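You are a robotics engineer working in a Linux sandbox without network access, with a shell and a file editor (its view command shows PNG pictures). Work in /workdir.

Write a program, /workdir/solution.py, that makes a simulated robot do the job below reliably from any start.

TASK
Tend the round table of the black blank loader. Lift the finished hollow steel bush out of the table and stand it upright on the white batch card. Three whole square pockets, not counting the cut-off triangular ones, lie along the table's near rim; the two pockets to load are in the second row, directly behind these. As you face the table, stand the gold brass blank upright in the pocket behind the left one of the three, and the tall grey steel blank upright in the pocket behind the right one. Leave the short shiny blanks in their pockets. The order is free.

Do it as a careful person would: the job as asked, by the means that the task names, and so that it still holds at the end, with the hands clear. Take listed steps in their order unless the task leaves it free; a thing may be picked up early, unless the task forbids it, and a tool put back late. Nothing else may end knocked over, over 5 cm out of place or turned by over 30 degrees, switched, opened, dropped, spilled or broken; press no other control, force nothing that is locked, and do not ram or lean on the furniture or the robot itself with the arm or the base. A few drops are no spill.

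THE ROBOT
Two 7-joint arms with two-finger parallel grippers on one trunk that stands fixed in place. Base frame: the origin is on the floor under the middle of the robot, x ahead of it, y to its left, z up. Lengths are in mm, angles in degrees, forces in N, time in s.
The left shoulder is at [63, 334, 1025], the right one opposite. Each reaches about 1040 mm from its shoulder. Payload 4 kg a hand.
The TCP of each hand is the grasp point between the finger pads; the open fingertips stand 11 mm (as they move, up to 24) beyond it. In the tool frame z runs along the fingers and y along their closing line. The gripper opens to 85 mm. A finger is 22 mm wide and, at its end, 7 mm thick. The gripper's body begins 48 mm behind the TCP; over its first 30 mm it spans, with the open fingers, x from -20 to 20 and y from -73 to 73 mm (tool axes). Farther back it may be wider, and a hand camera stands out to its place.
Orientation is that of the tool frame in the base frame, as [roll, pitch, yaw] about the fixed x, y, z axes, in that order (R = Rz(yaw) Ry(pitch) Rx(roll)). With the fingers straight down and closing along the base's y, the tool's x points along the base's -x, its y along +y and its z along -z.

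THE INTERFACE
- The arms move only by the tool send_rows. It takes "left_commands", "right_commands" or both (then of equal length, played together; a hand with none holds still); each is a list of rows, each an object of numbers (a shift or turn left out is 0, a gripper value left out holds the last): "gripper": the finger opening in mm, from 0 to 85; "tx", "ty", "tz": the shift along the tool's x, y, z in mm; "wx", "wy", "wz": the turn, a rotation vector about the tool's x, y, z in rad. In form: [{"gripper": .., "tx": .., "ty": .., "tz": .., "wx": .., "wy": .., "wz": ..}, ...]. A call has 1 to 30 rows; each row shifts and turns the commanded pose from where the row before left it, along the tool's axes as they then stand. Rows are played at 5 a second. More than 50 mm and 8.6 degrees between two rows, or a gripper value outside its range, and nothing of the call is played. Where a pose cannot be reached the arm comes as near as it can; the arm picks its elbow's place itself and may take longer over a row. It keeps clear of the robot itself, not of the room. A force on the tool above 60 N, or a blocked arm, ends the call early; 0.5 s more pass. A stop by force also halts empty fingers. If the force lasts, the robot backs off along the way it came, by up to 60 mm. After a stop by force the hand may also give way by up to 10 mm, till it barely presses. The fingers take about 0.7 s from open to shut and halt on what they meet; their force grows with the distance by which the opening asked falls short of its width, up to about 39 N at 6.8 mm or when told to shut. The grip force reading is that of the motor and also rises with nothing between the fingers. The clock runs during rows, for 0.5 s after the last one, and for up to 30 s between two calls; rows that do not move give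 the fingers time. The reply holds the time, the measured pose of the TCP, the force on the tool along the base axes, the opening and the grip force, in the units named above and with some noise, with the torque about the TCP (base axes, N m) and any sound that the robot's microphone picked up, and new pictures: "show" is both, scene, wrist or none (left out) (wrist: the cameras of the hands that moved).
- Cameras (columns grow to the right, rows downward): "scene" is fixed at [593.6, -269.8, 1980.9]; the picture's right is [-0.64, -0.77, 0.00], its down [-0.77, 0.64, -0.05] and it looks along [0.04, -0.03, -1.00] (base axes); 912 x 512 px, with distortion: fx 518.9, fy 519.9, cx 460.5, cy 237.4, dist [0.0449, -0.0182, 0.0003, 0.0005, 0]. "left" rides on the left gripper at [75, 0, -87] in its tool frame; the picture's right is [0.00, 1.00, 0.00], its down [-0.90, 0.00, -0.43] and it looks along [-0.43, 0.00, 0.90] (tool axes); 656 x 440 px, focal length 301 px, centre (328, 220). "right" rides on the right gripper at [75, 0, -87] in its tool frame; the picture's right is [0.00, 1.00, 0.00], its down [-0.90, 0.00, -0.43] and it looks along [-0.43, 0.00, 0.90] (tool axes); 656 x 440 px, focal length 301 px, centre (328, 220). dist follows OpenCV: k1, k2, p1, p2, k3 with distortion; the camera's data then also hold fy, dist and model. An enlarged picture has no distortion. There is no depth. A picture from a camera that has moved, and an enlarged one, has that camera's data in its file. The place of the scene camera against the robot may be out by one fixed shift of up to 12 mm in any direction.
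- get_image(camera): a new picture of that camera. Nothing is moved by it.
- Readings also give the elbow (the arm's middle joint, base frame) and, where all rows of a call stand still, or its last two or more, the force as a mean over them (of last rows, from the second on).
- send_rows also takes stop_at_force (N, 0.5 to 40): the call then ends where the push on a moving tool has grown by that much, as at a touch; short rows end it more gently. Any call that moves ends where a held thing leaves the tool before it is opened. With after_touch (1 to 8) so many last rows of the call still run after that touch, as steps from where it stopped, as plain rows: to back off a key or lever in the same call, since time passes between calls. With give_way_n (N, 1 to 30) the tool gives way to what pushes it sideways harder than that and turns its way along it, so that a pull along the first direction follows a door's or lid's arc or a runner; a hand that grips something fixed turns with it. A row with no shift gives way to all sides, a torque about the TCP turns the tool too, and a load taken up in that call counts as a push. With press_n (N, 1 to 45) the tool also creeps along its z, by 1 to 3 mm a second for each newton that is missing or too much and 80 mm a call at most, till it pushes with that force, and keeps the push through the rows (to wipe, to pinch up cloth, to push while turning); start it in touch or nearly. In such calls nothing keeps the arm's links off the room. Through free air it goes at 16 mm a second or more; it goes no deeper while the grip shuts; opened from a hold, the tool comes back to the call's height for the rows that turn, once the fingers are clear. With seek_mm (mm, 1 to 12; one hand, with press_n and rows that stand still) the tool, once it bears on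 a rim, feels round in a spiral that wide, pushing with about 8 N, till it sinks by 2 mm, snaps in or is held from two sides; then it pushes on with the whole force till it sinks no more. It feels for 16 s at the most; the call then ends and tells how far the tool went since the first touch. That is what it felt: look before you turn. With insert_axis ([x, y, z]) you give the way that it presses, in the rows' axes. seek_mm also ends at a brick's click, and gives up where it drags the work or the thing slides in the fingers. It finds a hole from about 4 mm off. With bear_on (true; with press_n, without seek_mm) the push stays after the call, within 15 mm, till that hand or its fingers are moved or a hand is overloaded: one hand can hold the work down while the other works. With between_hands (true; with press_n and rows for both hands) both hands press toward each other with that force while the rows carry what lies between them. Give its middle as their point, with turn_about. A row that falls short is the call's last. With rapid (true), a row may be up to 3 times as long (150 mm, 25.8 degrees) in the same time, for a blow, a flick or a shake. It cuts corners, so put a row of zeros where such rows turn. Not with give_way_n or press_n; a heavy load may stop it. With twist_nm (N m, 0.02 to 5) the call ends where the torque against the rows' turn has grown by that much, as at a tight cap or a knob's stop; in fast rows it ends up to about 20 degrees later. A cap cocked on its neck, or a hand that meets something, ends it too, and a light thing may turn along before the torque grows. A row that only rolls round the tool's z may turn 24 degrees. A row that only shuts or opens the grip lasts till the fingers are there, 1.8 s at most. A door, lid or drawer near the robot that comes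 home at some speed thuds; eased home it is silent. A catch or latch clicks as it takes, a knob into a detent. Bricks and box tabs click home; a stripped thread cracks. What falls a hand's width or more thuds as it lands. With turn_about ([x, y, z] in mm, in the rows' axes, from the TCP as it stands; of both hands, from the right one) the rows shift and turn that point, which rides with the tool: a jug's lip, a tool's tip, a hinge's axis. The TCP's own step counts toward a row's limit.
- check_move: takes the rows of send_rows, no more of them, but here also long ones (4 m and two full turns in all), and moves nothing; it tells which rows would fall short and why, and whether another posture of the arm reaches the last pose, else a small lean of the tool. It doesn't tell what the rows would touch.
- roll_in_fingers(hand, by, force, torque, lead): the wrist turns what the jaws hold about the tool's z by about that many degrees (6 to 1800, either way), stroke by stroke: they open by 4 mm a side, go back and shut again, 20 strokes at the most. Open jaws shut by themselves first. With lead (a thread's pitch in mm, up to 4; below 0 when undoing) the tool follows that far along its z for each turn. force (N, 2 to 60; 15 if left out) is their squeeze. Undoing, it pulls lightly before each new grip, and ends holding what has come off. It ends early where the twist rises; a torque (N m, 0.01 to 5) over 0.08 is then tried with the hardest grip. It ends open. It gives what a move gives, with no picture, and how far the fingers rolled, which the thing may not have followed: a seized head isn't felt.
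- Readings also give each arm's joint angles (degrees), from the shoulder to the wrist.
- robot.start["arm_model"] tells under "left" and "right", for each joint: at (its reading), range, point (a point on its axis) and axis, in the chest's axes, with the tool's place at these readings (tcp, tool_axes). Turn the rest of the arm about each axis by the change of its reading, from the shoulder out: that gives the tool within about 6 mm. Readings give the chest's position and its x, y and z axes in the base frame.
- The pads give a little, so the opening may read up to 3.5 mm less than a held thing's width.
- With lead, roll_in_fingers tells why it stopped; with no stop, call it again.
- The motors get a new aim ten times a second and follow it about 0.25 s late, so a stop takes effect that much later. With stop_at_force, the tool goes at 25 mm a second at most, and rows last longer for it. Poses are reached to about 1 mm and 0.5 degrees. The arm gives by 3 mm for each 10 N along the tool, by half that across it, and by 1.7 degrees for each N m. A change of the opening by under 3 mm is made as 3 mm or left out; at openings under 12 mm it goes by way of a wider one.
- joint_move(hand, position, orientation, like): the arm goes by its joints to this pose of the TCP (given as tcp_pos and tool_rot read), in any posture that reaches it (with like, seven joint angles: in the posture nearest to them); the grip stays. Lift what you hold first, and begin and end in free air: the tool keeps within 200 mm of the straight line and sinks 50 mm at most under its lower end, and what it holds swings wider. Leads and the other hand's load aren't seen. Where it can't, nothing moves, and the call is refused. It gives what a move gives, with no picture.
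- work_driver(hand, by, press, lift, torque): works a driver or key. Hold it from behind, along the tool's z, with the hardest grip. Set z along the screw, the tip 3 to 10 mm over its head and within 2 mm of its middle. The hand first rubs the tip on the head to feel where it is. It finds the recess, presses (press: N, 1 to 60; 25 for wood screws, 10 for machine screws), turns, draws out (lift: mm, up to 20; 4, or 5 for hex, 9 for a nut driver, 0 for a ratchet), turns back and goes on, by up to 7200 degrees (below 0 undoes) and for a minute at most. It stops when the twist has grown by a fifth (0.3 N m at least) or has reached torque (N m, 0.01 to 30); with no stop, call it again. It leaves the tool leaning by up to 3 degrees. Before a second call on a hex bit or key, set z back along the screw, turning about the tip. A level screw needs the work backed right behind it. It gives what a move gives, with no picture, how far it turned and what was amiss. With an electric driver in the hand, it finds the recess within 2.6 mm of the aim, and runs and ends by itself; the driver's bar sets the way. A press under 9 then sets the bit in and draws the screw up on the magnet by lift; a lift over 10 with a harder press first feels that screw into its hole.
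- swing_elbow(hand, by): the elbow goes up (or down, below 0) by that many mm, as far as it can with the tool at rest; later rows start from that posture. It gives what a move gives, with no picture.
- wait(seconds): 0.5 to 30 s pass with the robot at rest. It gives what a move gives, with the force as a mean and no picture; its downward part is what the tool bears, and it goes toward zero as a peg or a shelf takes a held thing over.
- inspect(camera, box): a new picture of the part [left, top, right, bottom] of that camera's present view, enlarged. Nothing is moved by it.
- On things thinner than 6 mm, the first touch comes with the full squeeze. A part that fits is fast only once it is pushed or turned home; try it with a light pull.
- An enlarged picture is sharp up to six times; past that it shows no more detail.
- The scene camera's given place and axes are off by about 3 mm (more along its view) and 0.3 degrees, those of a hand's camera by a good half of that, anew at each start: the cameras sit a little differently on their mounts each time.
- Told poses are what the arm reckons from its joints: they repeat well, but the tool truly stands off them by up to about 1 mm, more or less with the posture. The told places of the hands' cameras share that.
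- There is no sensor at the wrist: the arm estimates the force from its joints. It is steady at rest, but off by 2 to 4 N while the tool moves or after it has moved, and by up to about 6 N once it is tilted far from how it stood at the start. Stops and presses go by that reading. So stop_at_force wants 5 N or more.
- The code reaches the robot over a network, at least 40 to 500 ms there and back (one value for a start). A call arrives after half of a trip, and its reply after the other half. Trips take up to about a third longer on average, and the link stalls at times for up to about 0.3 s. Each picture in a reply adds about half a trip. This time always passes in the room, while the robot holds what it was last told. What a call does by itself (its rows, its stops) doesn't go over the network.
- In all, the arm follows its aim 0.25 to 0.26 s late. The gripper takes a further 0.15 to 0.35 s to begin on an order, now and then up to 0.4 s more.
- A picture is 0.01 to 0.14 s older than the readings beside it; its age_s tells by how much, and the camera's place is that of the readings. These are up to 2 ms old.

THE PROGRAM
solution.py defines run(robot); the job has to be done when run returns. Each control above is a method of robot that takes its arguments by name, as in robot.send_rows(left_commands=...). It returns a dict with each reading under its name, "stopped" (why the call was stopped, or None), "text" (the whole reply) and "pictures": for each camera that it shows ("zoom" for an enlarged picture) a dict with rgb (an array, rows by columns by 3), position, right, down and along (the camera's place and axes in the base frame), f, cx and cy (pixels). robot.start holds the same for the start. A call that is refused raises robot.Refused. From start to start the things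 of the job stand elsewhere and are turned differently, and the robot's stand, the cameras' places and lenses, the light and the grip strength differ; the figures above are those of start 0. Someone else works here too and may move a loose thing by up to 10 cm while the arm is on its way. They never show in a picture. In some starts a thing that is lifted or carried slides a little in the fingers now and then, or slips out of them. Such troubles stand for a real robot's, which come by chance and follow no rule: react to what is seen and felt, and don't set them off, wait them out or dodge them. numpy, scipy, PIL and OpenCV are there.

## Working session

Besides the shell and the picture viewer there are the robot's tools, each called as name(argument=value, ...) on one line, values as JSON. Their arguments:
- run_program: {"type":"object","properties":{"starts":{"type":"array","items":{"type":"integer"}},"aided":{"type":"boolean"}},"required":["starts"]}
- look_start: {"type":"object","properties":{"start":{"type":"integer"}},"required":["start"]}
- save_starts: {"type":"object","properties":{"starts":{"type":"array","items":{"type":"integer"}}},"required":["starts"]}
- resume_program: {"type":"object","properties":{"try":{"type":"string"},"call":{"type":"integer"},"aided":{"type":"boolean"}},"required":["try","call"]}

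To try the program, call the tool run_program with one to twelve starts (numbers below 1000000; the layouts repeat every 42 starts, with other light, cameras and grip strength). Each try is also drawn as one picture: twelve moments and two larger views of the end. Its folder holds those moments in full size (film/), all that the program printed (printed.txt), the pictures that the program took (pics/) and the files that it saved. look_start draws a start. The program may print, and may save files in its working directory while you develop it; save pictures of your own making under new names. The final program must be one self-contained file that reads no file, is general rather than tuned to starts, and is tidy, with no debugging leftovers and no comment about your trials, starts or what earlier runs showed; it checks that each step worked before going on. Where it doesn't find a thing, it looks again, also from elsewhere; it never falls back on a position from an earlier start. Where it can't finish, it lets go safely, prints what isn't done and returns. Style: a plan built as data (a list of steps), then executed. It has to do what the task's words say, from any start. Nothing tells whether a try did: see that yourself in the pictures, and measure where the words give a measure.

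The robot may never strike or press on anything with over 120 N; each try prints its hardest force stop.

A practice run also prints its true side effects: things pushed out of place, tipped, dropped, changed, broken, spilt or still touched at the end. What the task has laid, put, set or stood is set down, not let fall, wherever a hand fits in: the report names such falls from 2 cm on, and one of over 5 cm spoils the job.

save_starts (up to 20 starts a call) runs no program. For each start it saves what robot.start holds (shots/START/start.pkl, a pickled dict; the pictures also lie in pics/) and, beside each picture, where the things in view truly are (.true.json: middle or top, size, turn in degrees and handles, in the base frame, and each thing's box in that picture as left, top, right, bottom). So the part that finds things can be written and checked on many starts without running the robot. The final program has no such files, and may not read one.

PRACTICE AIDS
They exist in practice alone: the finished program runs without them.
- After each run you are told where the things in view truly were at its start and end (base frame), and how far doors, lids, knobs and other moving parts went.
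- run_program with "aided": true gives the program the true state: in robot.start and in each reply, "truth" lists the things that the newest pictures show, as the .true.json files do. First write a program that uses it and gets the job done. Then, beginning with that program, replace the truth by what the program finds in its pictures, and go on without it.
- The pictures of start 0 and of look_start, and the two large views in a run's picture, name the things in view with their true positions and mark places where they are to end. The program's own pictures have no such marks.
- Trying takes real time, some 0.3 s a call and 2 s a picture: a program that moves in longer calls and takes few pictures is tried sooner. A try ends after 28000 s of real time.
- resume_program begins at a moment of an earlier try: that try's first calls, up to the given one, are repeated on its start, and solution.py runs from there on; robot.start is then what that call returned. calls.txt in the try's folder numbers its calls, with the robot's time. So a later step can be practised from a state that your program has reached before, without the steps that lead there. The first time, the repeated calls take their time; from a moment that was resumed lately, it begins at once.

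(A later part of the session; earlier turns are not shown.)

View /workdir/v/l0.png

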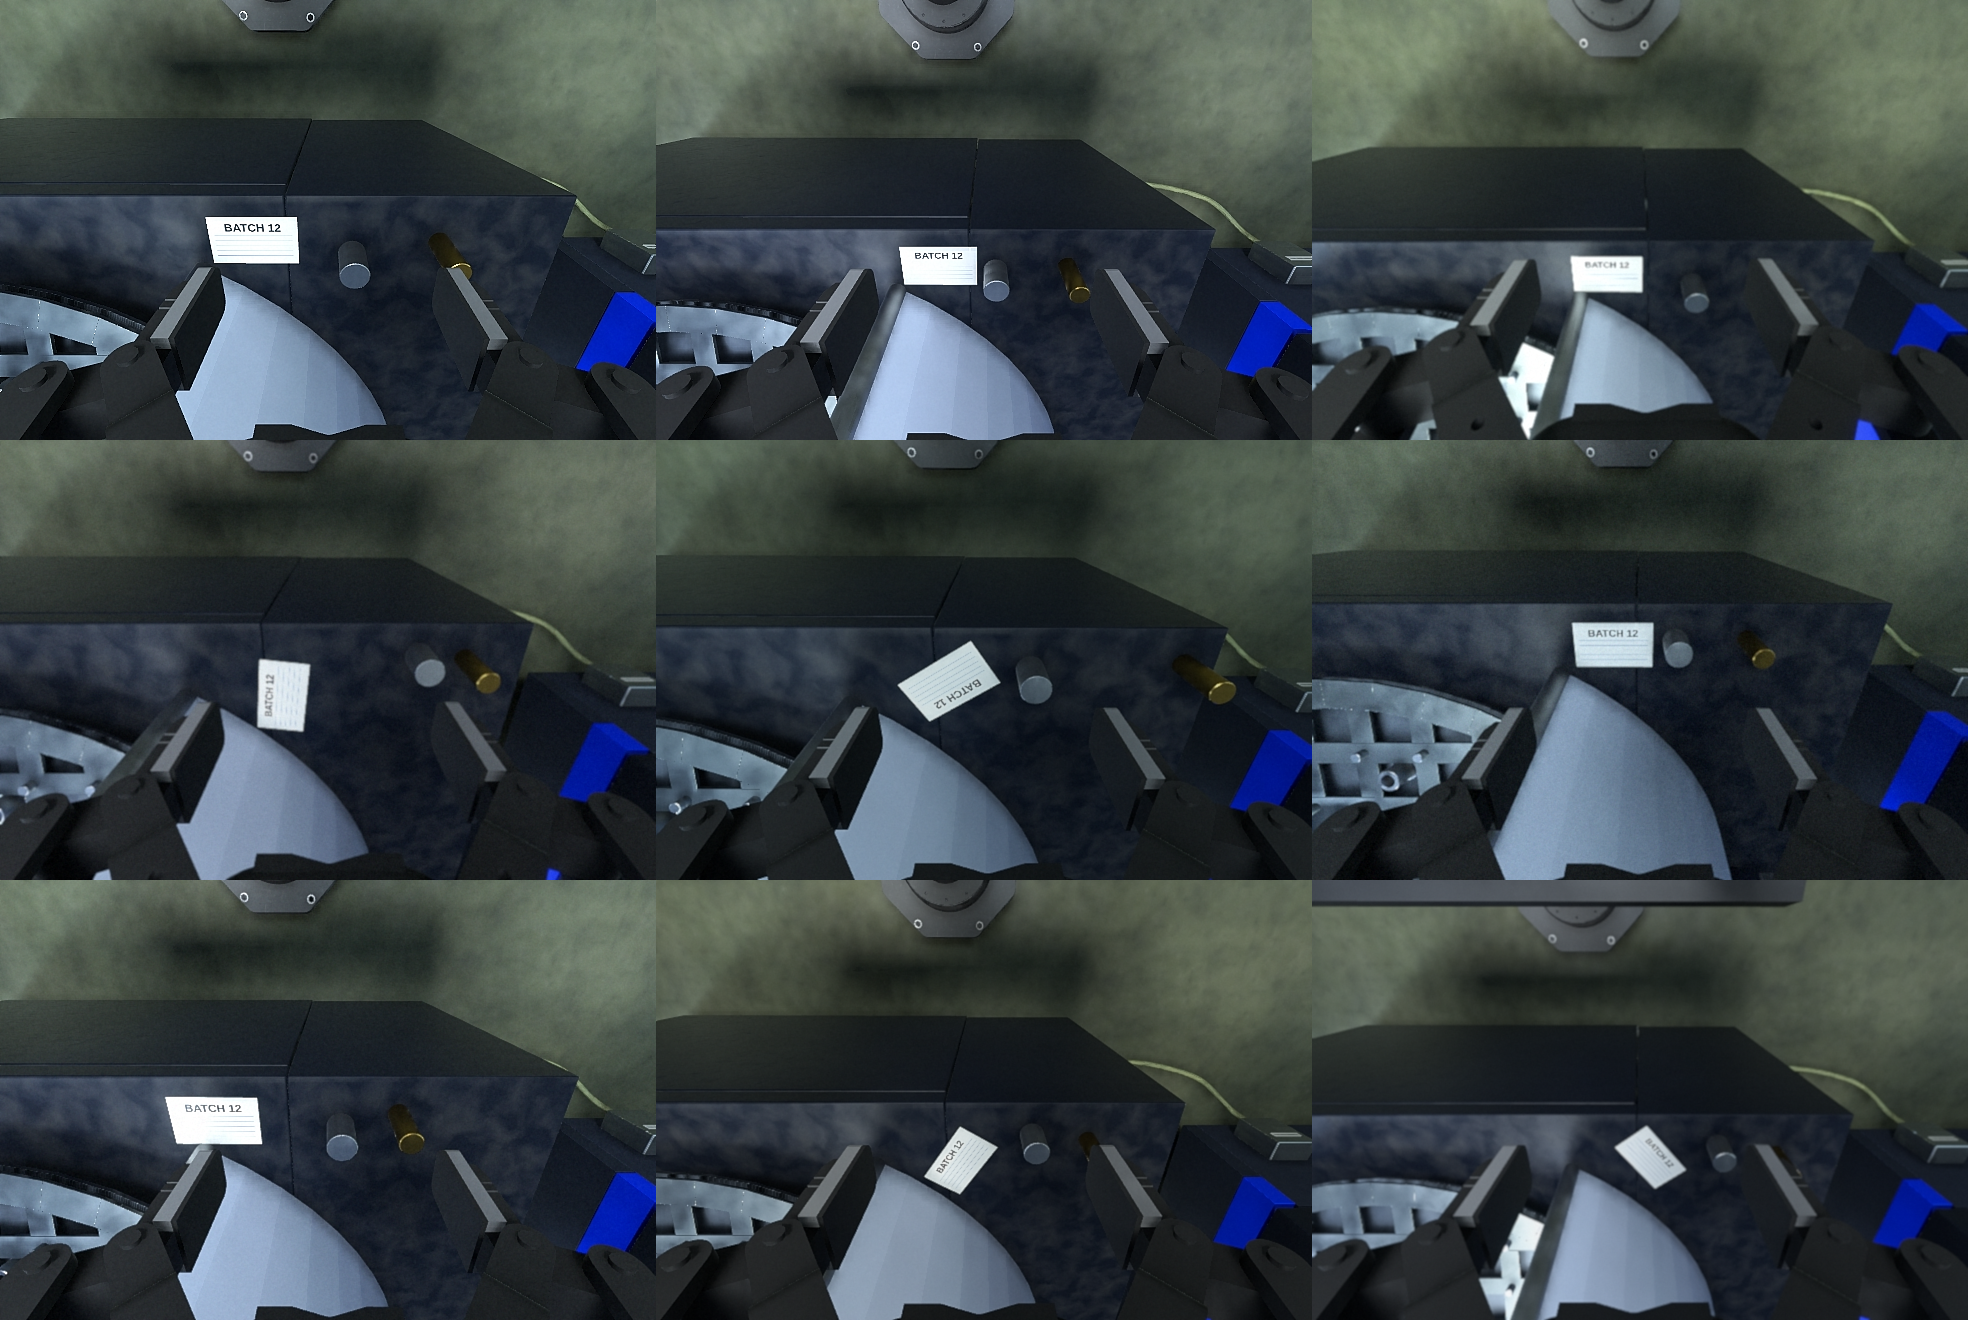

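```bash
cd /workdir; cat > u.py <<'E'
import numpy as np, cv2, pickle, json
from PIL import Image
def proj(c,P):
    P=np.asarray(P,float); d=P-np.asarray(c['position'])
    z=d@np.asarray(c['along']); x=d@np.asarray(c['right'])/z; y=d@np.asarray(c['down'])/z
    if c.get('dist') is not None:
        k1,k2,p1,p2,k3=c['dist']; r2=x*x+y*y; g=1+k1*r2+k2*r2*r2+k3*r2**3
        x,y=x*g+2*p1*x*y+p2*(r2+2*x*x), y*g+p1*(r2+2*y*y)+2*p2*x*y
    return np.stack([c['cx']+c['f']*x,c['cy']+c.get('fy',c['f'])*y],-1)
def ray(c,uv):
    uv=np.asarray(uv,float)
    x=(uv[...,0]-c['cx'])/c['f']; y=(uv[...,1]-c['cy'])/c.get('fy',c['f'])
    if c.get('dist') is not None:
        q=cv2.undistortPoints(np.stack([x,y],-1).reshape(-1,1,2),np.eye(3),np.asarray(c['dist'],float)).reshape(uv.shape); x,y=q[...,0],q[...,1]
    d=x[...,None]*np.asarray(c['right'])+y[...,None]*np.asarray(c['down'])+np.asarray(c['along'])
    return d/np.linalg.norm(d,axis=-1,keepdims=True)
def hit(c,uv,p0,n=(0,0,1)):
    d=ray(c,uv); o=np.asarray(c['position']); n=np.asarray(n,float)
    return o+d*(((np.asarray(p0)-o)@n)/(d@n))[...,None]
def tri(obs):
    A=np.zeros((3,3));b=np.zeros(3)
    for c,uv in obs:
        d=ray(c,uv);M=np.eye(3)-np.outer(d,d);A+=M;b+=M@c['position']
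    return np.linalg.solve(A,b)
def ortho(c,o,ex,ey,W,H):
    j,i=np.meshgrid(np.arange(W),np.arange(H))
    P=np.asarray(o)+j[...,None]*np.asarray(ex)+i[...,None]*np.asarray(ey)
    m=proj(c,P).astype(np.float32)
    return cv2.remap(c['rgb'],m[...,0],m[...,1],cv2.INTER_CUBIC)
def start(s):
    st=pickle.load(open(f'shots/{s}/start.pkl','rb'))
    t={}
    for cam in('scene','left','right'):
        t.update({x['name']:x for x in json.load(open(f'shots/{s}/pics/000_{cam}.true.json'))['things']})
    return st,t
def gam(im,g=0.6): return (255*(im/255.)**g).astype(np.uint8)
def save(p,im): Image.fromarray(im).save(p)
def grid(ims,n):
    h=max(i.shape[0] for i in ims);w=max(i.shape[1] for i in ims)
    o=np.zeros((h*((len(ims)+n-1)//n),w*n,3),np.uint8)
    for k,i in enumerate(ims):
        if i.ndim==2: i=np.dstack([i]*3)
        o[h*(k//n):h*(k//n)+i.shape[0],w*(k%n):w*(k%n)+i.shape[1]]=i
    return o
E
python3 -c "
from u import *
ims=[]
for s in (6,3):
    st,t=start(s); p=np.array(t['first loading pocket']['top']); p[1]-=92
    im=gam(ortho(st['pictures']['scene'],[p[0]+300,p[1]+900,820],[0,-1,0],[-1,0,0],1700,650))
    for k in range(0,1700,100): cv2.line(im,(k,0),(k,650),(255,255,0),1); cv2.putText(im,str(900-k),(k+2,640),0,.4,(255,0,0))
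    for k in range(0,650,100): cv2.line(im,(0,k),(1700,k),(255,255,0),1); cv2.putText(im,str(300-k),(2,k+12),0,.4,(255,0,0))
    ims.append(im)
save('v/o.png',grid(ims,1))
"
```

```text
(no output)
```

View /workdir/v/o.png

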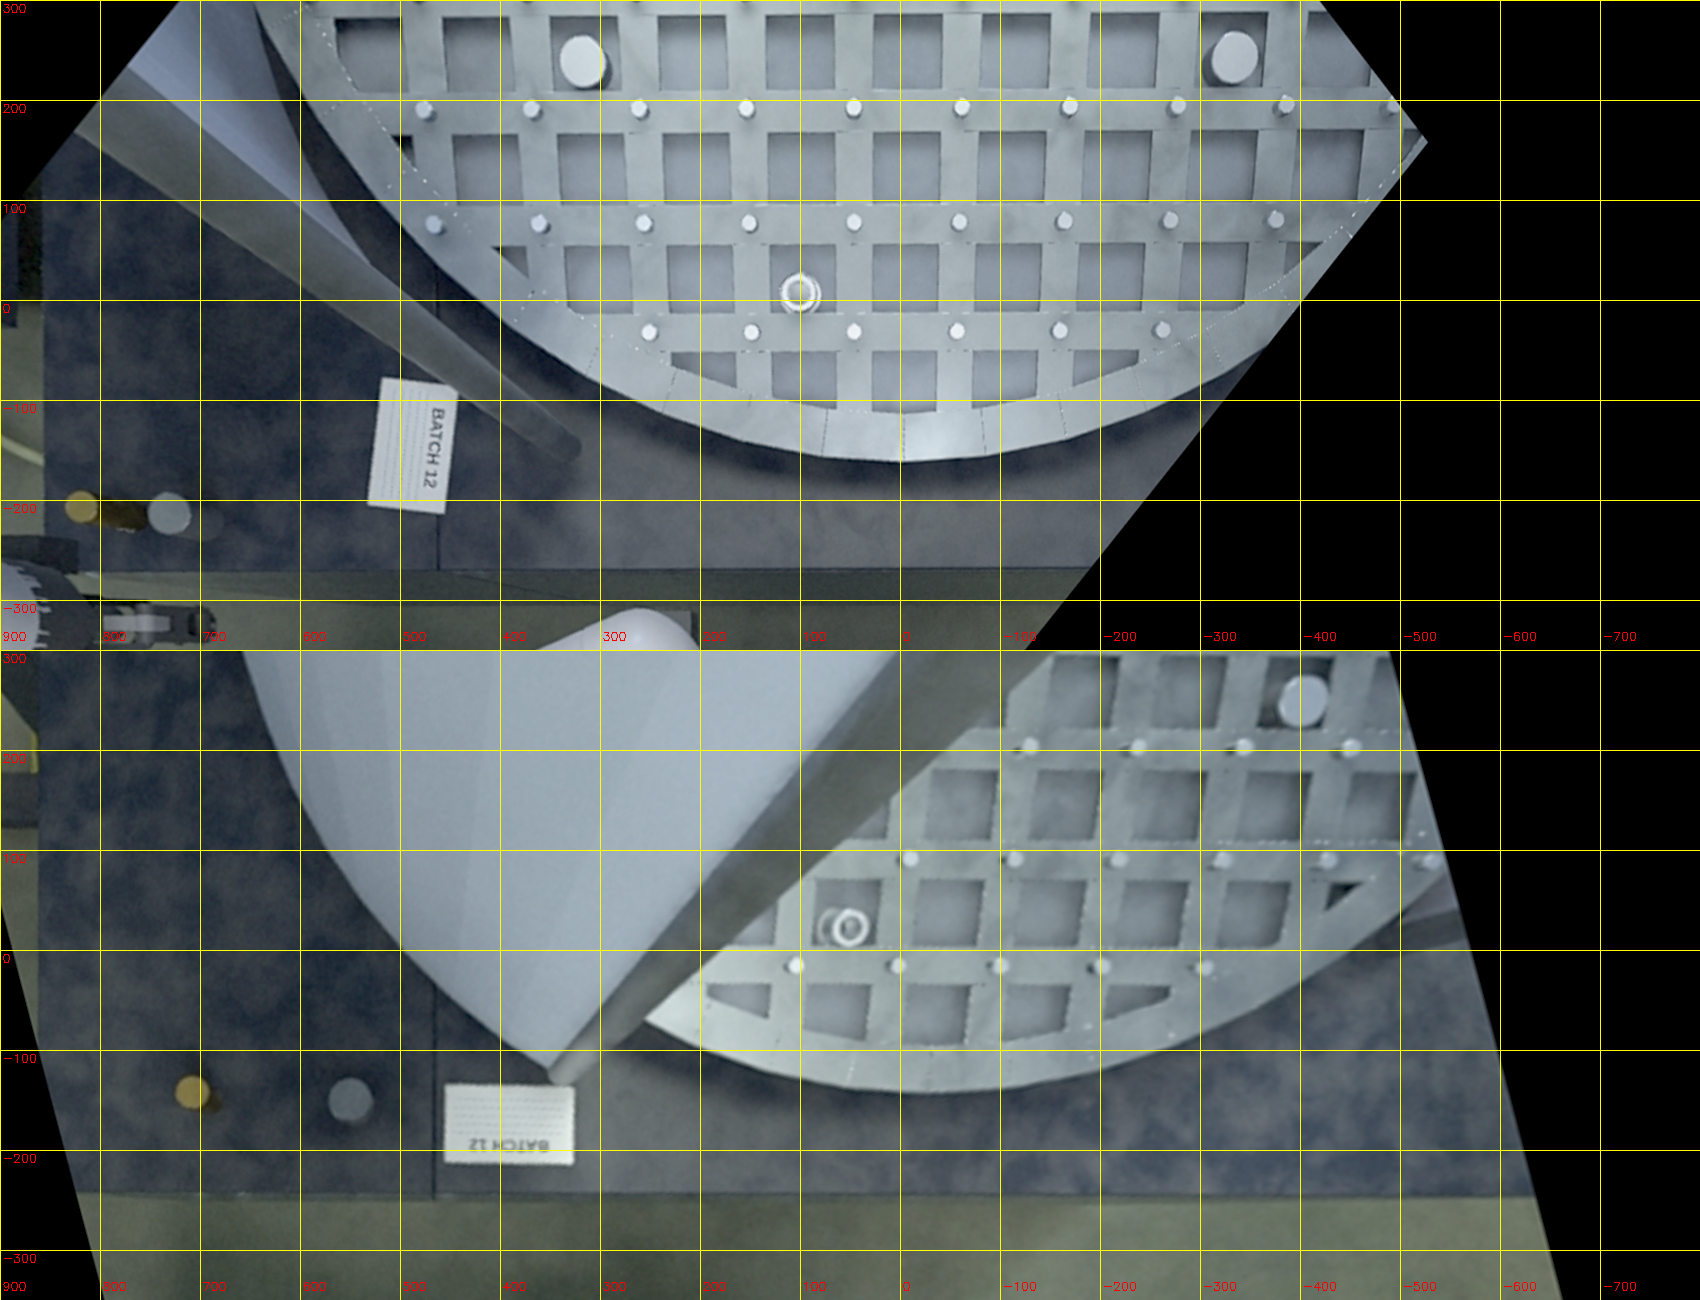

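save_starts(starts=[20,21,22,23,24,25,26,27,28,29])

```text
shots/20: start.pkl, pics/000_scene.true.json, pics/000_right.true.json, pics/000_left.true.json
shots/21: start.pkl, pics/000_scene.true.json, pics/000_right.true.json, pics/000_left.true.json
shots/22: start.pkl, pics/000_scene.true.json, pics/000_right.true.json, pics/000_left.true.json
shots/23: start.pkl, pics/000_scene.true.json, pics/000_right.true.json, pics/000_left.true.json
shots/24: start.pkl, pics/000_scene.true.json, pics/000_right.true.json, pics/000_left.true.json
shots/25: start.pkl, pics/000_scene.true.json, pics/000_right.true.json, pics/000_left.true.json
shots/26: start.pkl, pics/000_scene.true.json, pics/000_right.true.json, pics/000_left.true.json
shots/27: start.pkl, pics/000_scene.true.json, pics/000_right.true.json, pics/000_left.true.json
shots/28: start.pkl, pics/000_scene.true.json, pics/000_right.true.json, pics/000_left.true.json
shots/29: start.pkl, pics/000_scene.true.json, pics/000_right.true.json, pics/000_left.true.json
```

```bash
cd /workdir; python3 - <<'E'
from u import *
for s in range(30):
    st,t=start(s); p=np.array(t['first loading pocket']['top']); p[1]-=92
    print(s,p,t['first loading pocket']['yaw'],[ (n[:5],tuple(map(int,(np.array(t[n]['centre'])-p)[:2]))) for n in ('turned bush','batch card','steel blank','brass blank')],t['batch card']['yaw'],st['right_joint angles'],st['pictures']['right']['f'])
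E
cat > base.py <<'E'
import numpy as np, pickle
from scipy.spatial.transform import Rotation as Rot
def tool(az,lean):
    return (Rot.from_euler('z',az,degrees=True)*Rot.from_euler('y',-lean,degrees=True)).as_matrix()@np.diag([-1.,1,-1])
class R:
    def __init__(s,robot): s.r=robot; s.last=robot.start; s.n=0
    def pose(s,h): return np.array(s.last[h+'_tcp_pos']),Rot.from_euler('xyz',s.last[h+'_tool_rot'],degrees=True).as_matrix()
    def rows(s,h,p,Rm,step=30,turn=6,grip=None):
        p0,R0=s.pose(h); w=Rot.from_matrix(R0.T@Rm).as_rotvec(); d=np.asarray(p,float)-p0
        n=max(1,int(np.ceil(max(np.linalg.norm(d)/step,np.degrees(np.linalg.norm(w))/turn))))
        out=[]
        for i in range(n):
            t=(R0@Rot.from_rotvec(w*i/n).as_matrix()).T@d/n
            r=dict(zip(('tx','ty','tz','wx','wy','wz'),map(float,[*t,*(w/n)])))
            if grip is not None: r['gripper']=grip
            out.append(r)
        return out
    def go(s,h,p,Rm,step=30,turn=6,grip=None,**kw):
        rows=s.rows(h,p,Rm,step,turn,grip)
        for i in range(0,len(rows),30):
            s.last=s.r.send_rows(**{h+'_commands':rows[i:i+30]},**kw)
            if s.last['stopped']: break
        s.say(h,'go %s'%np.round(p,1))
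    def grip(s,h,g,n=1):
        s.last=s.r.send_rows(**{h+'_commands':[{'gripper':g}]*n}); s.say(h,'grip')
    def wait(s,h,t=0.5):
        s.last=s.r.wait(seconds=t); s.say(h,'wait')
    def say(s,h,m):
        l=s.last; print(m,l['time'],l['stopped'],*[l[h+k] for k in('_tcp_pos','_tool_rot','_wrist_force','_torque','_finger_gap','_gripper_force','_joint angles','_elbow')])
    def pic(s,cam,box=None):
        r=s.r.inspect(camera=cam,box=box) if box else s.r.get_image(camera=cam)
        c=list(r['pictures'].values())[0]; c['truth']=r.get('truth')
        pickle.dump(c,open('p%02d.pkl'%s.n,'wb')); s.n+=1
        return r
def truth(r): return {x['name']:x for x in r['truth']}
E
cat base.py > solution.py; cat >> solution.py <<'E'
def run(robot):
    b=R(robot); t=truth(robot.start)
    M=np.array(t['first loading pocket']['top'])-[0,92,0]
    h='right'
    b.go(h,M+[-200,0,200],tool(0,20)); r=b.pic(h); print(r['text'],r.keys()); print(b.last['text'],b.last.keys())
    b.go(h,M+[-100,0,200],tool(0,35)); b.pic(h)
    B=np.array(t['turned bush']['centre'])
    b.go(h,B+[-40,0,90],tool(0,30)); b.pic(h); r=b.pic(h,[248,150,408,310]); print(r['text'],{k:v for k,v in r['pictures']['zoom'].items() if k!='rgb'})
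    b.go(h,B+[-120,0,100],tool(0,55)); b.pic(h); b.pic(h,[248,150,408,310])
    b.pic('scene')
    b.go(h,[500,-250,1100],tool(0,0))
    b.go('left',[430,30,1150],tool(-70,75)); b.pic('left')
E
```

```text
0 [ 757. -360.  916.] -180.0 [('turne', (-18, 95)), ('batch', (-187, 397)), ('steel', (-181, 514)), ('brass', (-184, 592))] 90.0 [-51.0, 4.7, 1.0, 80.3, -0.1, 95.1, -127.9] 300.7
1 [ 757. -360.  916.] -180.0 [('turne', (-18, 95)), ('batch', (-187, 415)), ('steel', (-167, 557)), ('brass', (-186, 682))] 90.0 [-40.9, 23.7, -85.2, 86.4, 23.6, 91.3, 136.8] 300.7
2 [ 757. -360.  916.] -180.0 [('turne', (-18, 95)), ('batch', (-187, 411)), ('steel', (-180, 506)), ('brass', (-189, 627))] 90.0 [-39.3, 18.7, -79.8, 75.8, 18.7, 100.2, 143.5] 300.7
3 [ 807. -360.  916.] -180.0 [('turne', (-18, 95)), ('batch', (-188, 387)), ('steel', (-169, 543)), ('brass', (-165, 688))] 89.0 [31.7, -2.3, 4.6, 81.3, 0.1, 101.0, 153.0] 300.7
4 [ 757. -360.  916.] -180.0 [('turne', (-18, 95)), ('batch', (-184, 490)), ('steel', (-194, 671)), ('brass', (-177, 766))] 75.0 [-55.0, 4.8, -10.1, 83.2, 0.9, 92.0, -135.0] 300.7
5 [ 757. -310.  916.] -180.0 [('turne', (-18, 95)), ('batch', (-187, 405)), ('steel', (-199, 503)), ('brass', (-218, 665))] 90.0 [-29.5, 12.7, -60.3, 77.1, 11.2, 96.4, 151.0] 300.7
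6 [ 757. -410.  916.] -180.0 [('turne', (-18, 95)), ('batch', (-132, 486)), ('steel', (-206, 696)), ('brass', (-202, 766))] 173.0 [-42.2, 10.1, -67.6, 80.7, 9.4, 95.3, 155.7] 300.7
7 [ 757. -360.  916.] -180.0 [('turne', (-18, 95)), ('batch', (-187, 458)), ('steel', (-170, 618)), ('brass', (-156, 727))] 90.0 [-31.1, 11.8, -60.3, 78.7, 10.3, 95.2, 152.3] 300.7
8 [ 757. -360.  916.] -180.0 [('turne', (-18, 95)), ('batch', (-191, 527)), ('steel', (-187, 613)), ('brass', (-196, 689))] -14.0 [132.9, -19.0, 92.0, 77.9, 19.4, 100.6, 142.9] 300.7
9 [ 757. -410.  916.] -180.0 [('turne', (-18, 95)), ('batch', (-171, 481)), ('steel', (-195, 597)), ('brass', (-204, 811))] -57.0 [-49.7, 4.4, 1.3, 82.6, -0.2, 93.1, -129.0] 300.7
10 [ 757. -410.  916.] -180.0 [('turne', (-18, 95)), ('batch', (-187, 425)), ('steel', (-196, 525)), ('brass', (-199, 640))] 90.0 [-57.8, 4.3, -3.0, 84.6, 0.2, 91.0, -125.1] 300.7
11 [ 807. -310.  916.] -180.0 [('turne', (-18, 95)), ('batch', (-135, 495)), ('steel', (-177, 657)), ('brass', (-187, 740))] 105.0 [0.8, 6.1, 49.7, 75.6, -4.7, 100.3, -132.2] 300.7
12 [ 757. -360.  916.] -180.0 [('turne', (-18, 95)), ('batch', (-197, 511)), ('steel', (-174, 635)), ('brass', (-189, 790))] -2.0 [-36.7, 6.0, 10.1, 69.9, -1.1, 104.2, -133.5] 300.7
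13 [ 757. -360.  916.] -180.0 [('turne', (-18, 95)), ('batch', (-188, 356)), ('steel', (-181, 537)), ('brass', (-201, 619))] 90.0 [-38.0, 24.4, -83.9, 85.3, 24.2, 91.7, 135.5] 300.7
14 [ 807. -360.  916.] -180.0 [('turne', (-18, 95)), ('batch', (-182, 487)), ('steel', (-188, 647)), ('brass', (-206, 736))] -171.0 [-18.1, 17.8, -56.1, 81.0, 14.6, 88.9, 143.1] 300.7
15 [ 757. -410.  916.] -180.0 [('turne', (-18, 95)), ('batch', (-138, 484)), ('steel', (-198, 609)), ('brass', (-187, 706))] 147.0 [31.7, -2.4, 4.6, 81.6, 0.2, 100.9, 153.0] 300.7
16 [ 807. -310.  916.] -180.0 [('turne', (-18, 95)), ('batch', (-155, 485)), ('steel', (-162, 677)), ('brass', (-169, 744))] 6.0 [-15.7, 13.8, -48.6, 73.4, 10.4, 97.1, 149.2] 300.7
17 [ 807. -310.  916.] -180.0 [('turne', (-18, 95)), ('batch', (-144, 508)), ('steel', (-169, 631)), ('brass', (-173, 714))] -66.0 [-36.7, 4.8, 6.2, 81.9, -0.5, 93.3, -137.1] 300.7
18 [ 757. -260.  916.] -180.0 [('turne', (-18, 95)), ('batch', (-160, 490)), ('steel', (-194, 615)), ('brass', (-175, 728))] 38.0 [-10.6, 5.6, 32.1, 73.6, -3.0, 101.7, -138.0] 300.7
19 [ 807. -360.  916.] -180.0 [('turne', (-18, 95)), ('batch', (-188, 353)), ('steel', (-188, 532)), ('brass', (-203, 644))] 90.0 [10.8, 2.2, -1.2, 77.9, 0.1, 100.0, 168.1] 300.7
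20 [ 757. -360.  916.] -180.0 [('turne', (-18, 95)), ('batch', (-188, 388)), ('steel', (-180, 555)), ('brass', (-161, 638))] 89.0 [-56.1, 23.1, -97.7, 85.9, 23.0, 96.9, 140.6] 300.7
21 [ 807. -360.  916.] -180.0 [('turne', (-18, 95)), ('batch', (-187, 474)), ('steel', (-192, 565)), ('brass', (-205, 697))] 90.0 [-49.5, 21.7, -91.0, 83.0, 21.6, 96.8, 141.1] 300.7
22 [ 757. -360.  916.] -180.0 [('turne', (-18, 95)), ('batch', (-187, 406)), ('steel', (-169, 583)), ('brass', (-169, 654))] 90.0 [-54.3, 4.5, -4.7, 84.2, 0.3, 91.2, -130.4] 300.7
23 [ 757. -410.  916.] -180.0 [('turne', (-18, 95)), ('batch', (-187, 425)), ('steel', (-183, 512)), ('brass', (-169, 682))] 90.0 [-58.4, 4.5, -4.2, 83.0, 0.4, 92.4, -125.8] 300.7
24 [ 757. -360.  916.] -180.0 [('turne', (-18, 95)), ('batch', (-183, 499)), ('steel', (-187, 601)), ('brass', (-202, 664))] 34.0 [54.6, -2.4, 25.9, 79.2, 1.1, 102.9, 151.5] 300.7
25 [ 807. -360.  916.] -180.0 [('turne', (-18, 95)), ('batch', (-187, 410)), ('steel', (-206, 527)), ('brass', (-207, 626))] 90.0 [-21.9, 14.0, -54.6, 79.4, 11.4, 92.2, 148.6] 300.7
26 [ 757. -360.  916.] -180.0 [('turne', (-18, 95)), ('batch', (-187, 412)), ('steel', (-191, 502)), ('brass', (-199, 686))] 90.0 [-48.5, 22.0, -88.6, 88.9, 22.0, 90.5, 140.2] 300.7
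27 [ 807. -360.  916.] -180.0 [('turne', (-18, 95)), ('batch', (-174, 515)), ('steel', (-187, 610)), ('brass', (-193, 668))] -4.0 [-12.2, 5.7, 40.4, 74.9, -3.8, 100.7, -128.2] 300.7
28 [ 757. -310.  916.] -180.0 [('turne', (-18, 95)), ('batch', (-195, 498)), ('steel', (-183, 608)), ('brass', (-199, 671))] 2.0 [12.9, 5.0, -22.3, 80.2, 2.0, 95.1, 145.1] 300.7
29 [ 757. -410.  916.] -180.0 [('turne', (-18, 95)), ('batch', (-187, 418)), ('steel', (-161, 574)), ('brass', (-175, 640))] 90.0 [76.9, -9.8, 42.2, 80.6, 6.8, 106.6, 146.7] 300.7
```

run_program(starts=[1], aided=true)

```text
start 1: the program ran to its end; ended at 20 s after 14 calls; force stops 0; side effects: none; picture: runs/003_start1/film.png
truly, at the start (base frame, mm): turned bush middle [739.0, -265.0, 932.0], turned 0.0 degrees; batch card middle [570.0, 55.0, 821.0], turned 90.0 degrees; steel blank middle [590.0, 197.0, 850.0], turned 26.0 degrees; second loading pocket top [757.0, -452.0, 916.0], turned -180.0 degrees; brass blank middle [571.0, 322.0, 860.0], turned 77.0 degrees; first loading pocket top [757.0, -268.0, 916.0], turned -180.0 degrees
truly, at the end (base frame, mm): turned bush middle [739.0, -265.0, 932.0], turned 0.0 degrees; batch card middle [570.0, 55.0, 821.0], turned 90.0 degrees; steel blank middle [590.0, 197.0, 850.0], turned 26.0 degrees; second loading pocket top [757.0, -452.0, 916.0], turned -180.0 degrees; brass blank middle [571.0, 322.0, 860.0], turned 77.0 degrees; first loading pocket top [757.0, -268.0, 916.0], turned -180.0 degrees
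position': array([ 589.9, -264.5, 1060.8]), 'right': array([-7.e-04,  1.e+00,  7.e-04]), 'down': array([ 5.688e-01, -2.000e-04,  8.225e-01]), 'along': array([ 0.8225,  0.001 , -0.5688]), 'f': 826.9, 'cx': 328.0, 'cy': 192.5, 'age_s': 0.094, 'truth': [{'name': 'turned bush', 'centre': [739.0, -265.0, 932.0], 'size': [39.0, 39.0, 40.0], 'yaw': 0.0, 'tilt': 15, 'foot_top_z': [908.0, 957.0]}, {'name': 'batch card', 'centre': [570.0, 55.0, 821.0], 'size': [127.0, 76.0, 2.0], 'yaw': 90.0, 'tilt': 0, 'foot_top_z': [820.0, 822.0]}, {'name': 'steel blank', 'centre': [590.0, 197.0, 850.0], 'size': [40.0, 40.0, 60.0], 'yaw': 26.0, 'tilt': 0, 'foot_top_z': [820.0, 880.0]}, {'name': 'second loading pocket', 'top': [757.0, -452.0, 916.0], 'size': [58.0, 58.0], 'yaw': -180.0}, {'name': 'brass blank', 'centre': [571.0, 322.0, 860.0], 'size': [30.0, 30.0, 80.0], 'yaw': 77.0, 'tilt': 0, 'foot_top_z': [820.0, 900.0]}, {'name': 'first loading pocket', 'top': [757.0, -268.0, 916.0], 'size': [58.0, 58.0], 'yaw': -180.0}, {'name': 'short steel blank', 'centre': [922.0, -84.0, 976.0], 'size': [40.0, 40.0, 30.0], 'yaw': -180.0, 'tilt': 15, 'foot_top_z': [956.0, 996.0]}, {'name': 'short steel blank', 'centre': [1011.0, -176.0, 1000.0], 'size': [40.0, 40.0, 30.0], 'yaw': -180.0, 'tilt': 15, 'foot_top_z': [980.0, 1020.0]}, {'name': 'short steel blank', 'centre': [1011.0, -360.0, 1000.0], 'size': [40.0, 40.0, 30.0], 'yaw': -180.0, 'tilt': 15, 'foot_top_z': [980.0, 1020.0]}, {'name': 'short steel blank', 'centre': [1011.0, -544.0, 1000.0], 'size': [40.0, 40.0, 30.0], 'yaw': -180.0, 'tilt': 15, 'foot_top_z': [980.0, 1020.0]}, {'name': 'short steel blank', 'centre': [922.0, -636.0, 976.0], 'size': [40.0, 40.0, 30.0], 'yaw': -180.0, 'tilt': 15, 'foot_top_z': [956.0, 996.0]}, {'name': 'short steel blank',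 'centre': [1100.0, -84.0, 1024.0], 'size': [40.0, 40.0, 30.0], 'yaw': -180.0, 'tilt': 15, 'foot_top_z': [1004.0, 1043.0]}]}
go [ 619. -265. 1032.] 9.2 None [618.3, -265.0, 1031.9] [179.9, 55.0, 180.0] [1.4, 1.1, -1.3] [0.06, -0.37, 0.01] 85.2 0.2 [-35.1, 24.0, -60.9, 121.8, 113.4, 33.5, 67.7] [191.0, -433.0, 1412.1]
go [ 500 -250 1100] 13.6 None [500.3, -249.4, 1100.0] [179.6, 0.2, -179.9] [0.4, 0.2, 0.4] [0.16, -0.03, 0.04] 85.2 0.1 [-29.2, 35.2, -75.9, 72.8, 34.0, 95.7, 140.5] [262.1, -455.1, 1372.0]
go [ 430   30 1150] 19.1 None [429.5, 30.0, 1149.2] [-179.9, 75.0, 110.0] [0.4, 0.8, 1.3] [0.21, -0.16, 0.14] 85.2 0.1 [-55.6, 50.5, -103.6, 126.3, 70.6, 1.8, 159.7] [229.9, 601.7, 1296.9]
```

```bash
cd /workdir; ls -R runs/003_start1 | head -60; cut -c1-700 runs/003_start1/printed.txt; cat runs/003_start1/calls.txt | cut -c1-200
```

```text
runs/003_start1:
calls.txt
film
film.png
p00.pkl
p01.pkl
p02.pkl
p03.pkl
p04.pkl
p05.pkl
p06.pkl
p07.pkl
pics
printed.txt
solution.py

runs/003_start1/film:
00_0s.png
01_0s.png
02_6s.png
03_6s.png
04_6s.png
05_10s.png
06_10s.png
07_19s.png
08_19s.png
09_19s.png
10_20s.png
11_20s.png

runs/003_start1/pics:
000_left.json
000_left.png
000_right.json
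000_right.png
000_scene.json
000_scene.png
002_right.json
002_right.png
004_right.json
004_right.png
007_right.json
007_right.png
008_zoom.json
008_zoom.png
010_right.json
010_right.png
011_zoom.json
011_zoom.png
012_scene.json
012_scene.png
016_left.json
016_left.png
go [ 557. -360. 1116.] 2.1 None [556.9, -360.5, 1115.7] [-180.0, 20.1, -179.9] [0.2, 1.0, -1.5] [-0.05, -0.25, -0.05] 85.2 0.0 [-54.6, 31.2, -84.4, 83.5, 40.4, 74.8, 151.9] [174.1, -510.0, 1388.1]
taken dict_keys(['stopped', 'text', 'taken', 'truth', 'pictures'])
time: 2.1
left_tcp_pos: [430.2, 162.8, 1113.4]
left_tool_rot: [-180.0, 0.1, -179.9]
left_wrist_force: [-0.1, -0.3, 0.4]
left_torque: [0.1, -0.02, -0.03]
left_finger_gap: 85.2
left_gripper_force: 0.0
left_joint angles: [-5.5, 16.7, -41.4, 78.7, 11.0, 88.5, 145.0]
left_elbow: [176.0, 348.0, 1429.0]
right_tcp_pos: [556.9, -360.5, 1115.7]
right_tool_rot: [-180.0, 20.1, -179.9]
right_wrist_force: [0.2, 1.0, -1.5]
right_torque: [-0.05, -0.25, -0.05]
right_finger_gap: 85.2
right_gripper_force: 0.0
right_joint angles: [-54.6, 31.2, -84.4, 83.5, 40.4, 74.8, 151.9]
right_elbow: [174.1, -510.0, 1388.1]
right joints allow a turn about the tool's z of: [360.0, -40.0]
chest position: [0.1, 0.1, 1024.8]
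chest axes: [[1.0, 0.0, 0.0], [0.0, 1.0, -0.0001], [0.0, 0.0001, 1.0]] dict_keys(['stopped', 'text', 'time', 'left_tcp_pos', 'left_tool_rot', 'left_wrist_force', 'left_torque', 'left_finger_gap', 'left_gripper_force', 'left_joint angles', 'left_elbow', 'right_tcp_pos', 'right_tool_rot', 'right_wrist_force', 'right_torque', 'right_finger_gap', 'right_gripper_force', 'right_joint angles', 'right_elbow', "right joints allow a turn about the tool's z of", 'chest position', 'chest axes', 'truth', 'pictures'])
go [ 657. -360. 1116.] 4.1 None [657.0, -359.9, 1115.5] [-179.9, 34.9, -180.0] [-0.6, 1.9, -1.4] [0.0, -0.38, -0.2] 85.2 0.0 [-48.8, 34.1, -77.6, 84.1, 51.5, 57.7, 146.8] [204.0, -510.1, 1376.9]
go [ 699. -265. 1022.] 6.2 None [699.0, -264.4, 1023.1] [-180.0, 29.8, 180.0] [-0.6, -0.5, -1.4] [0.07, -0.37, -0.02] 85.2 0.1 [-26.4, 42.3, -64.8, 81.0, 59.5, 58.2, 133.6] [306.0, -462.0, 1340.0]
2.75 times; it has an f, cx and cy of its own {'position': array([ 589.9, -264.5, 1060.8]), 'right': array([-7.e-04,  1.e+00,  7.e-04]), 'down': array([ 5.688e-01, -2.000e-04,  8.225e-01]), 'along': array([ 0.8225,  0.001 , -0.5688]), 'f': 826.9, 'cx': 328.0, 'cy': 192.5, 'age_s': 0.094, 'truth': [{'name': 'turned bush', 'centre': [739.0, -265.0, 932.0], 'size': [39.0, 39.0, 40.0], 'yaw': 0.0, 'tilt': 15, 'foot_top_z': [908.0, 957.0]}, {'name': 'batch card', 'centre': [570.0, 55.0, 821.0], 'size': [127.0, 76.0, 2.0], 'yaw': 90.0, 'tilt': 0, 'foot_top_z': [820.0, 822.0]}, {'name': 'steel blank', 'centre': [590.0, 197.0, 850.0], 'size': [40.0, 40.0, 60.0], 'yaw': 26.0, 'tilt': 0, 'foot_top_z':
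go [ 619. -265. 1032.] 9.2 None [618.3, -265.0, 1031.9] [179.9, 55.0, 180.0] [1.4, 1.1, -1.3] [0.06, -0.37, 0.01] 85.2 0.2 [-35.1, 24.0, -60.9, 121.8, 113.4, 33.5, 67.7] [191.0, -433.0, 1412.1]
go [ 500 -250 1100] 13.6 None [500.3, -249.4, 1100.0] [179.6, 0.2, -179.9] [0.4, 0.2, 0.4] [0.16, -0.03, 0.04] 85.2 0.1 [-29.2, 35.2, -75.9, 72.8, 34.0, 95.7, 140.5] [262.1, -455.1, 1372.0]
go [ 430   30 1150] 19.1 None [429.5, 30.0, 1149.2] [-179.9, 75.0, 110.0] [0.4, 0.8, 1.3] [0.21, -0.16, 0.14] 85.2 0.1 [-55.6, 50.5, -103.6, 126.3, 70.6, 1.8, 159.7] [229.9, 601.7, 1296.9]
1 2.1 s send_rows
2 2.4 s get_image
3 4.1 s send_rows
4 4.3 s get_image
5 6.2 s send_rows
6 6.5 s get_image
7 6.9 s inspect
8 9.2 s send_rows
9 9.4 s get_image
10 9.8 s inspect
11 10.2 s get_image
12 13.6 s send_rows
13 19.1 s send_rows
14 19.3 s get_image
```

View /workdir/runs/003_start1/film.png

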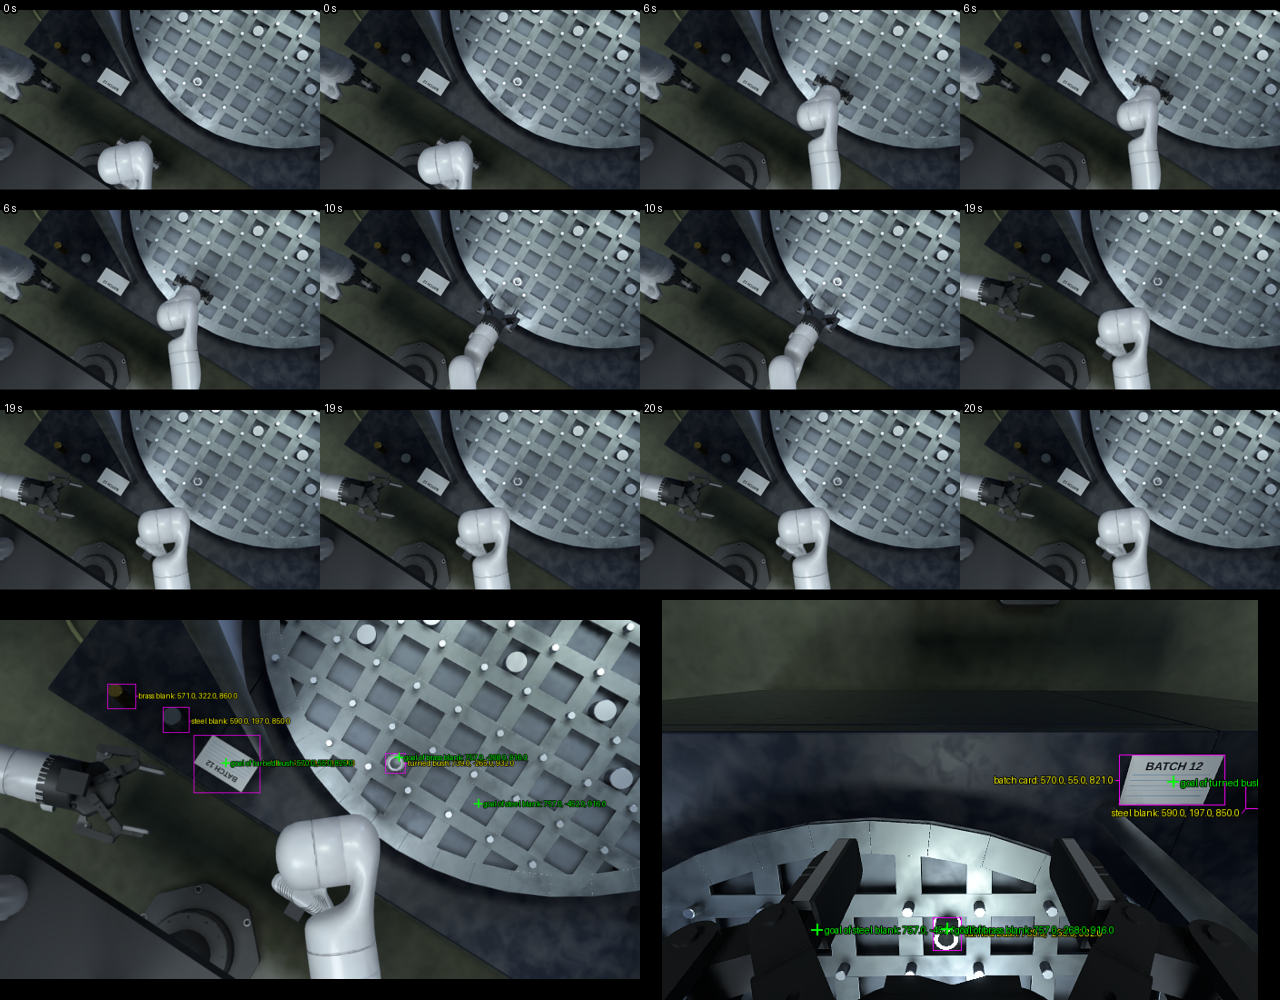

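```bash
cd /workdir; python3 -c "
from u import *
ims=[pickle.load(open(f'runs/003_start1/p{i:02d}.pkl','rb'))['rgb'][::-1,::-1] for i in (0,1,2,3,4,5,7)]
ims[-1]=gam(ims[-1])
save('v/a.png',grid(ims,3))
"
```

```text
(no output)
```

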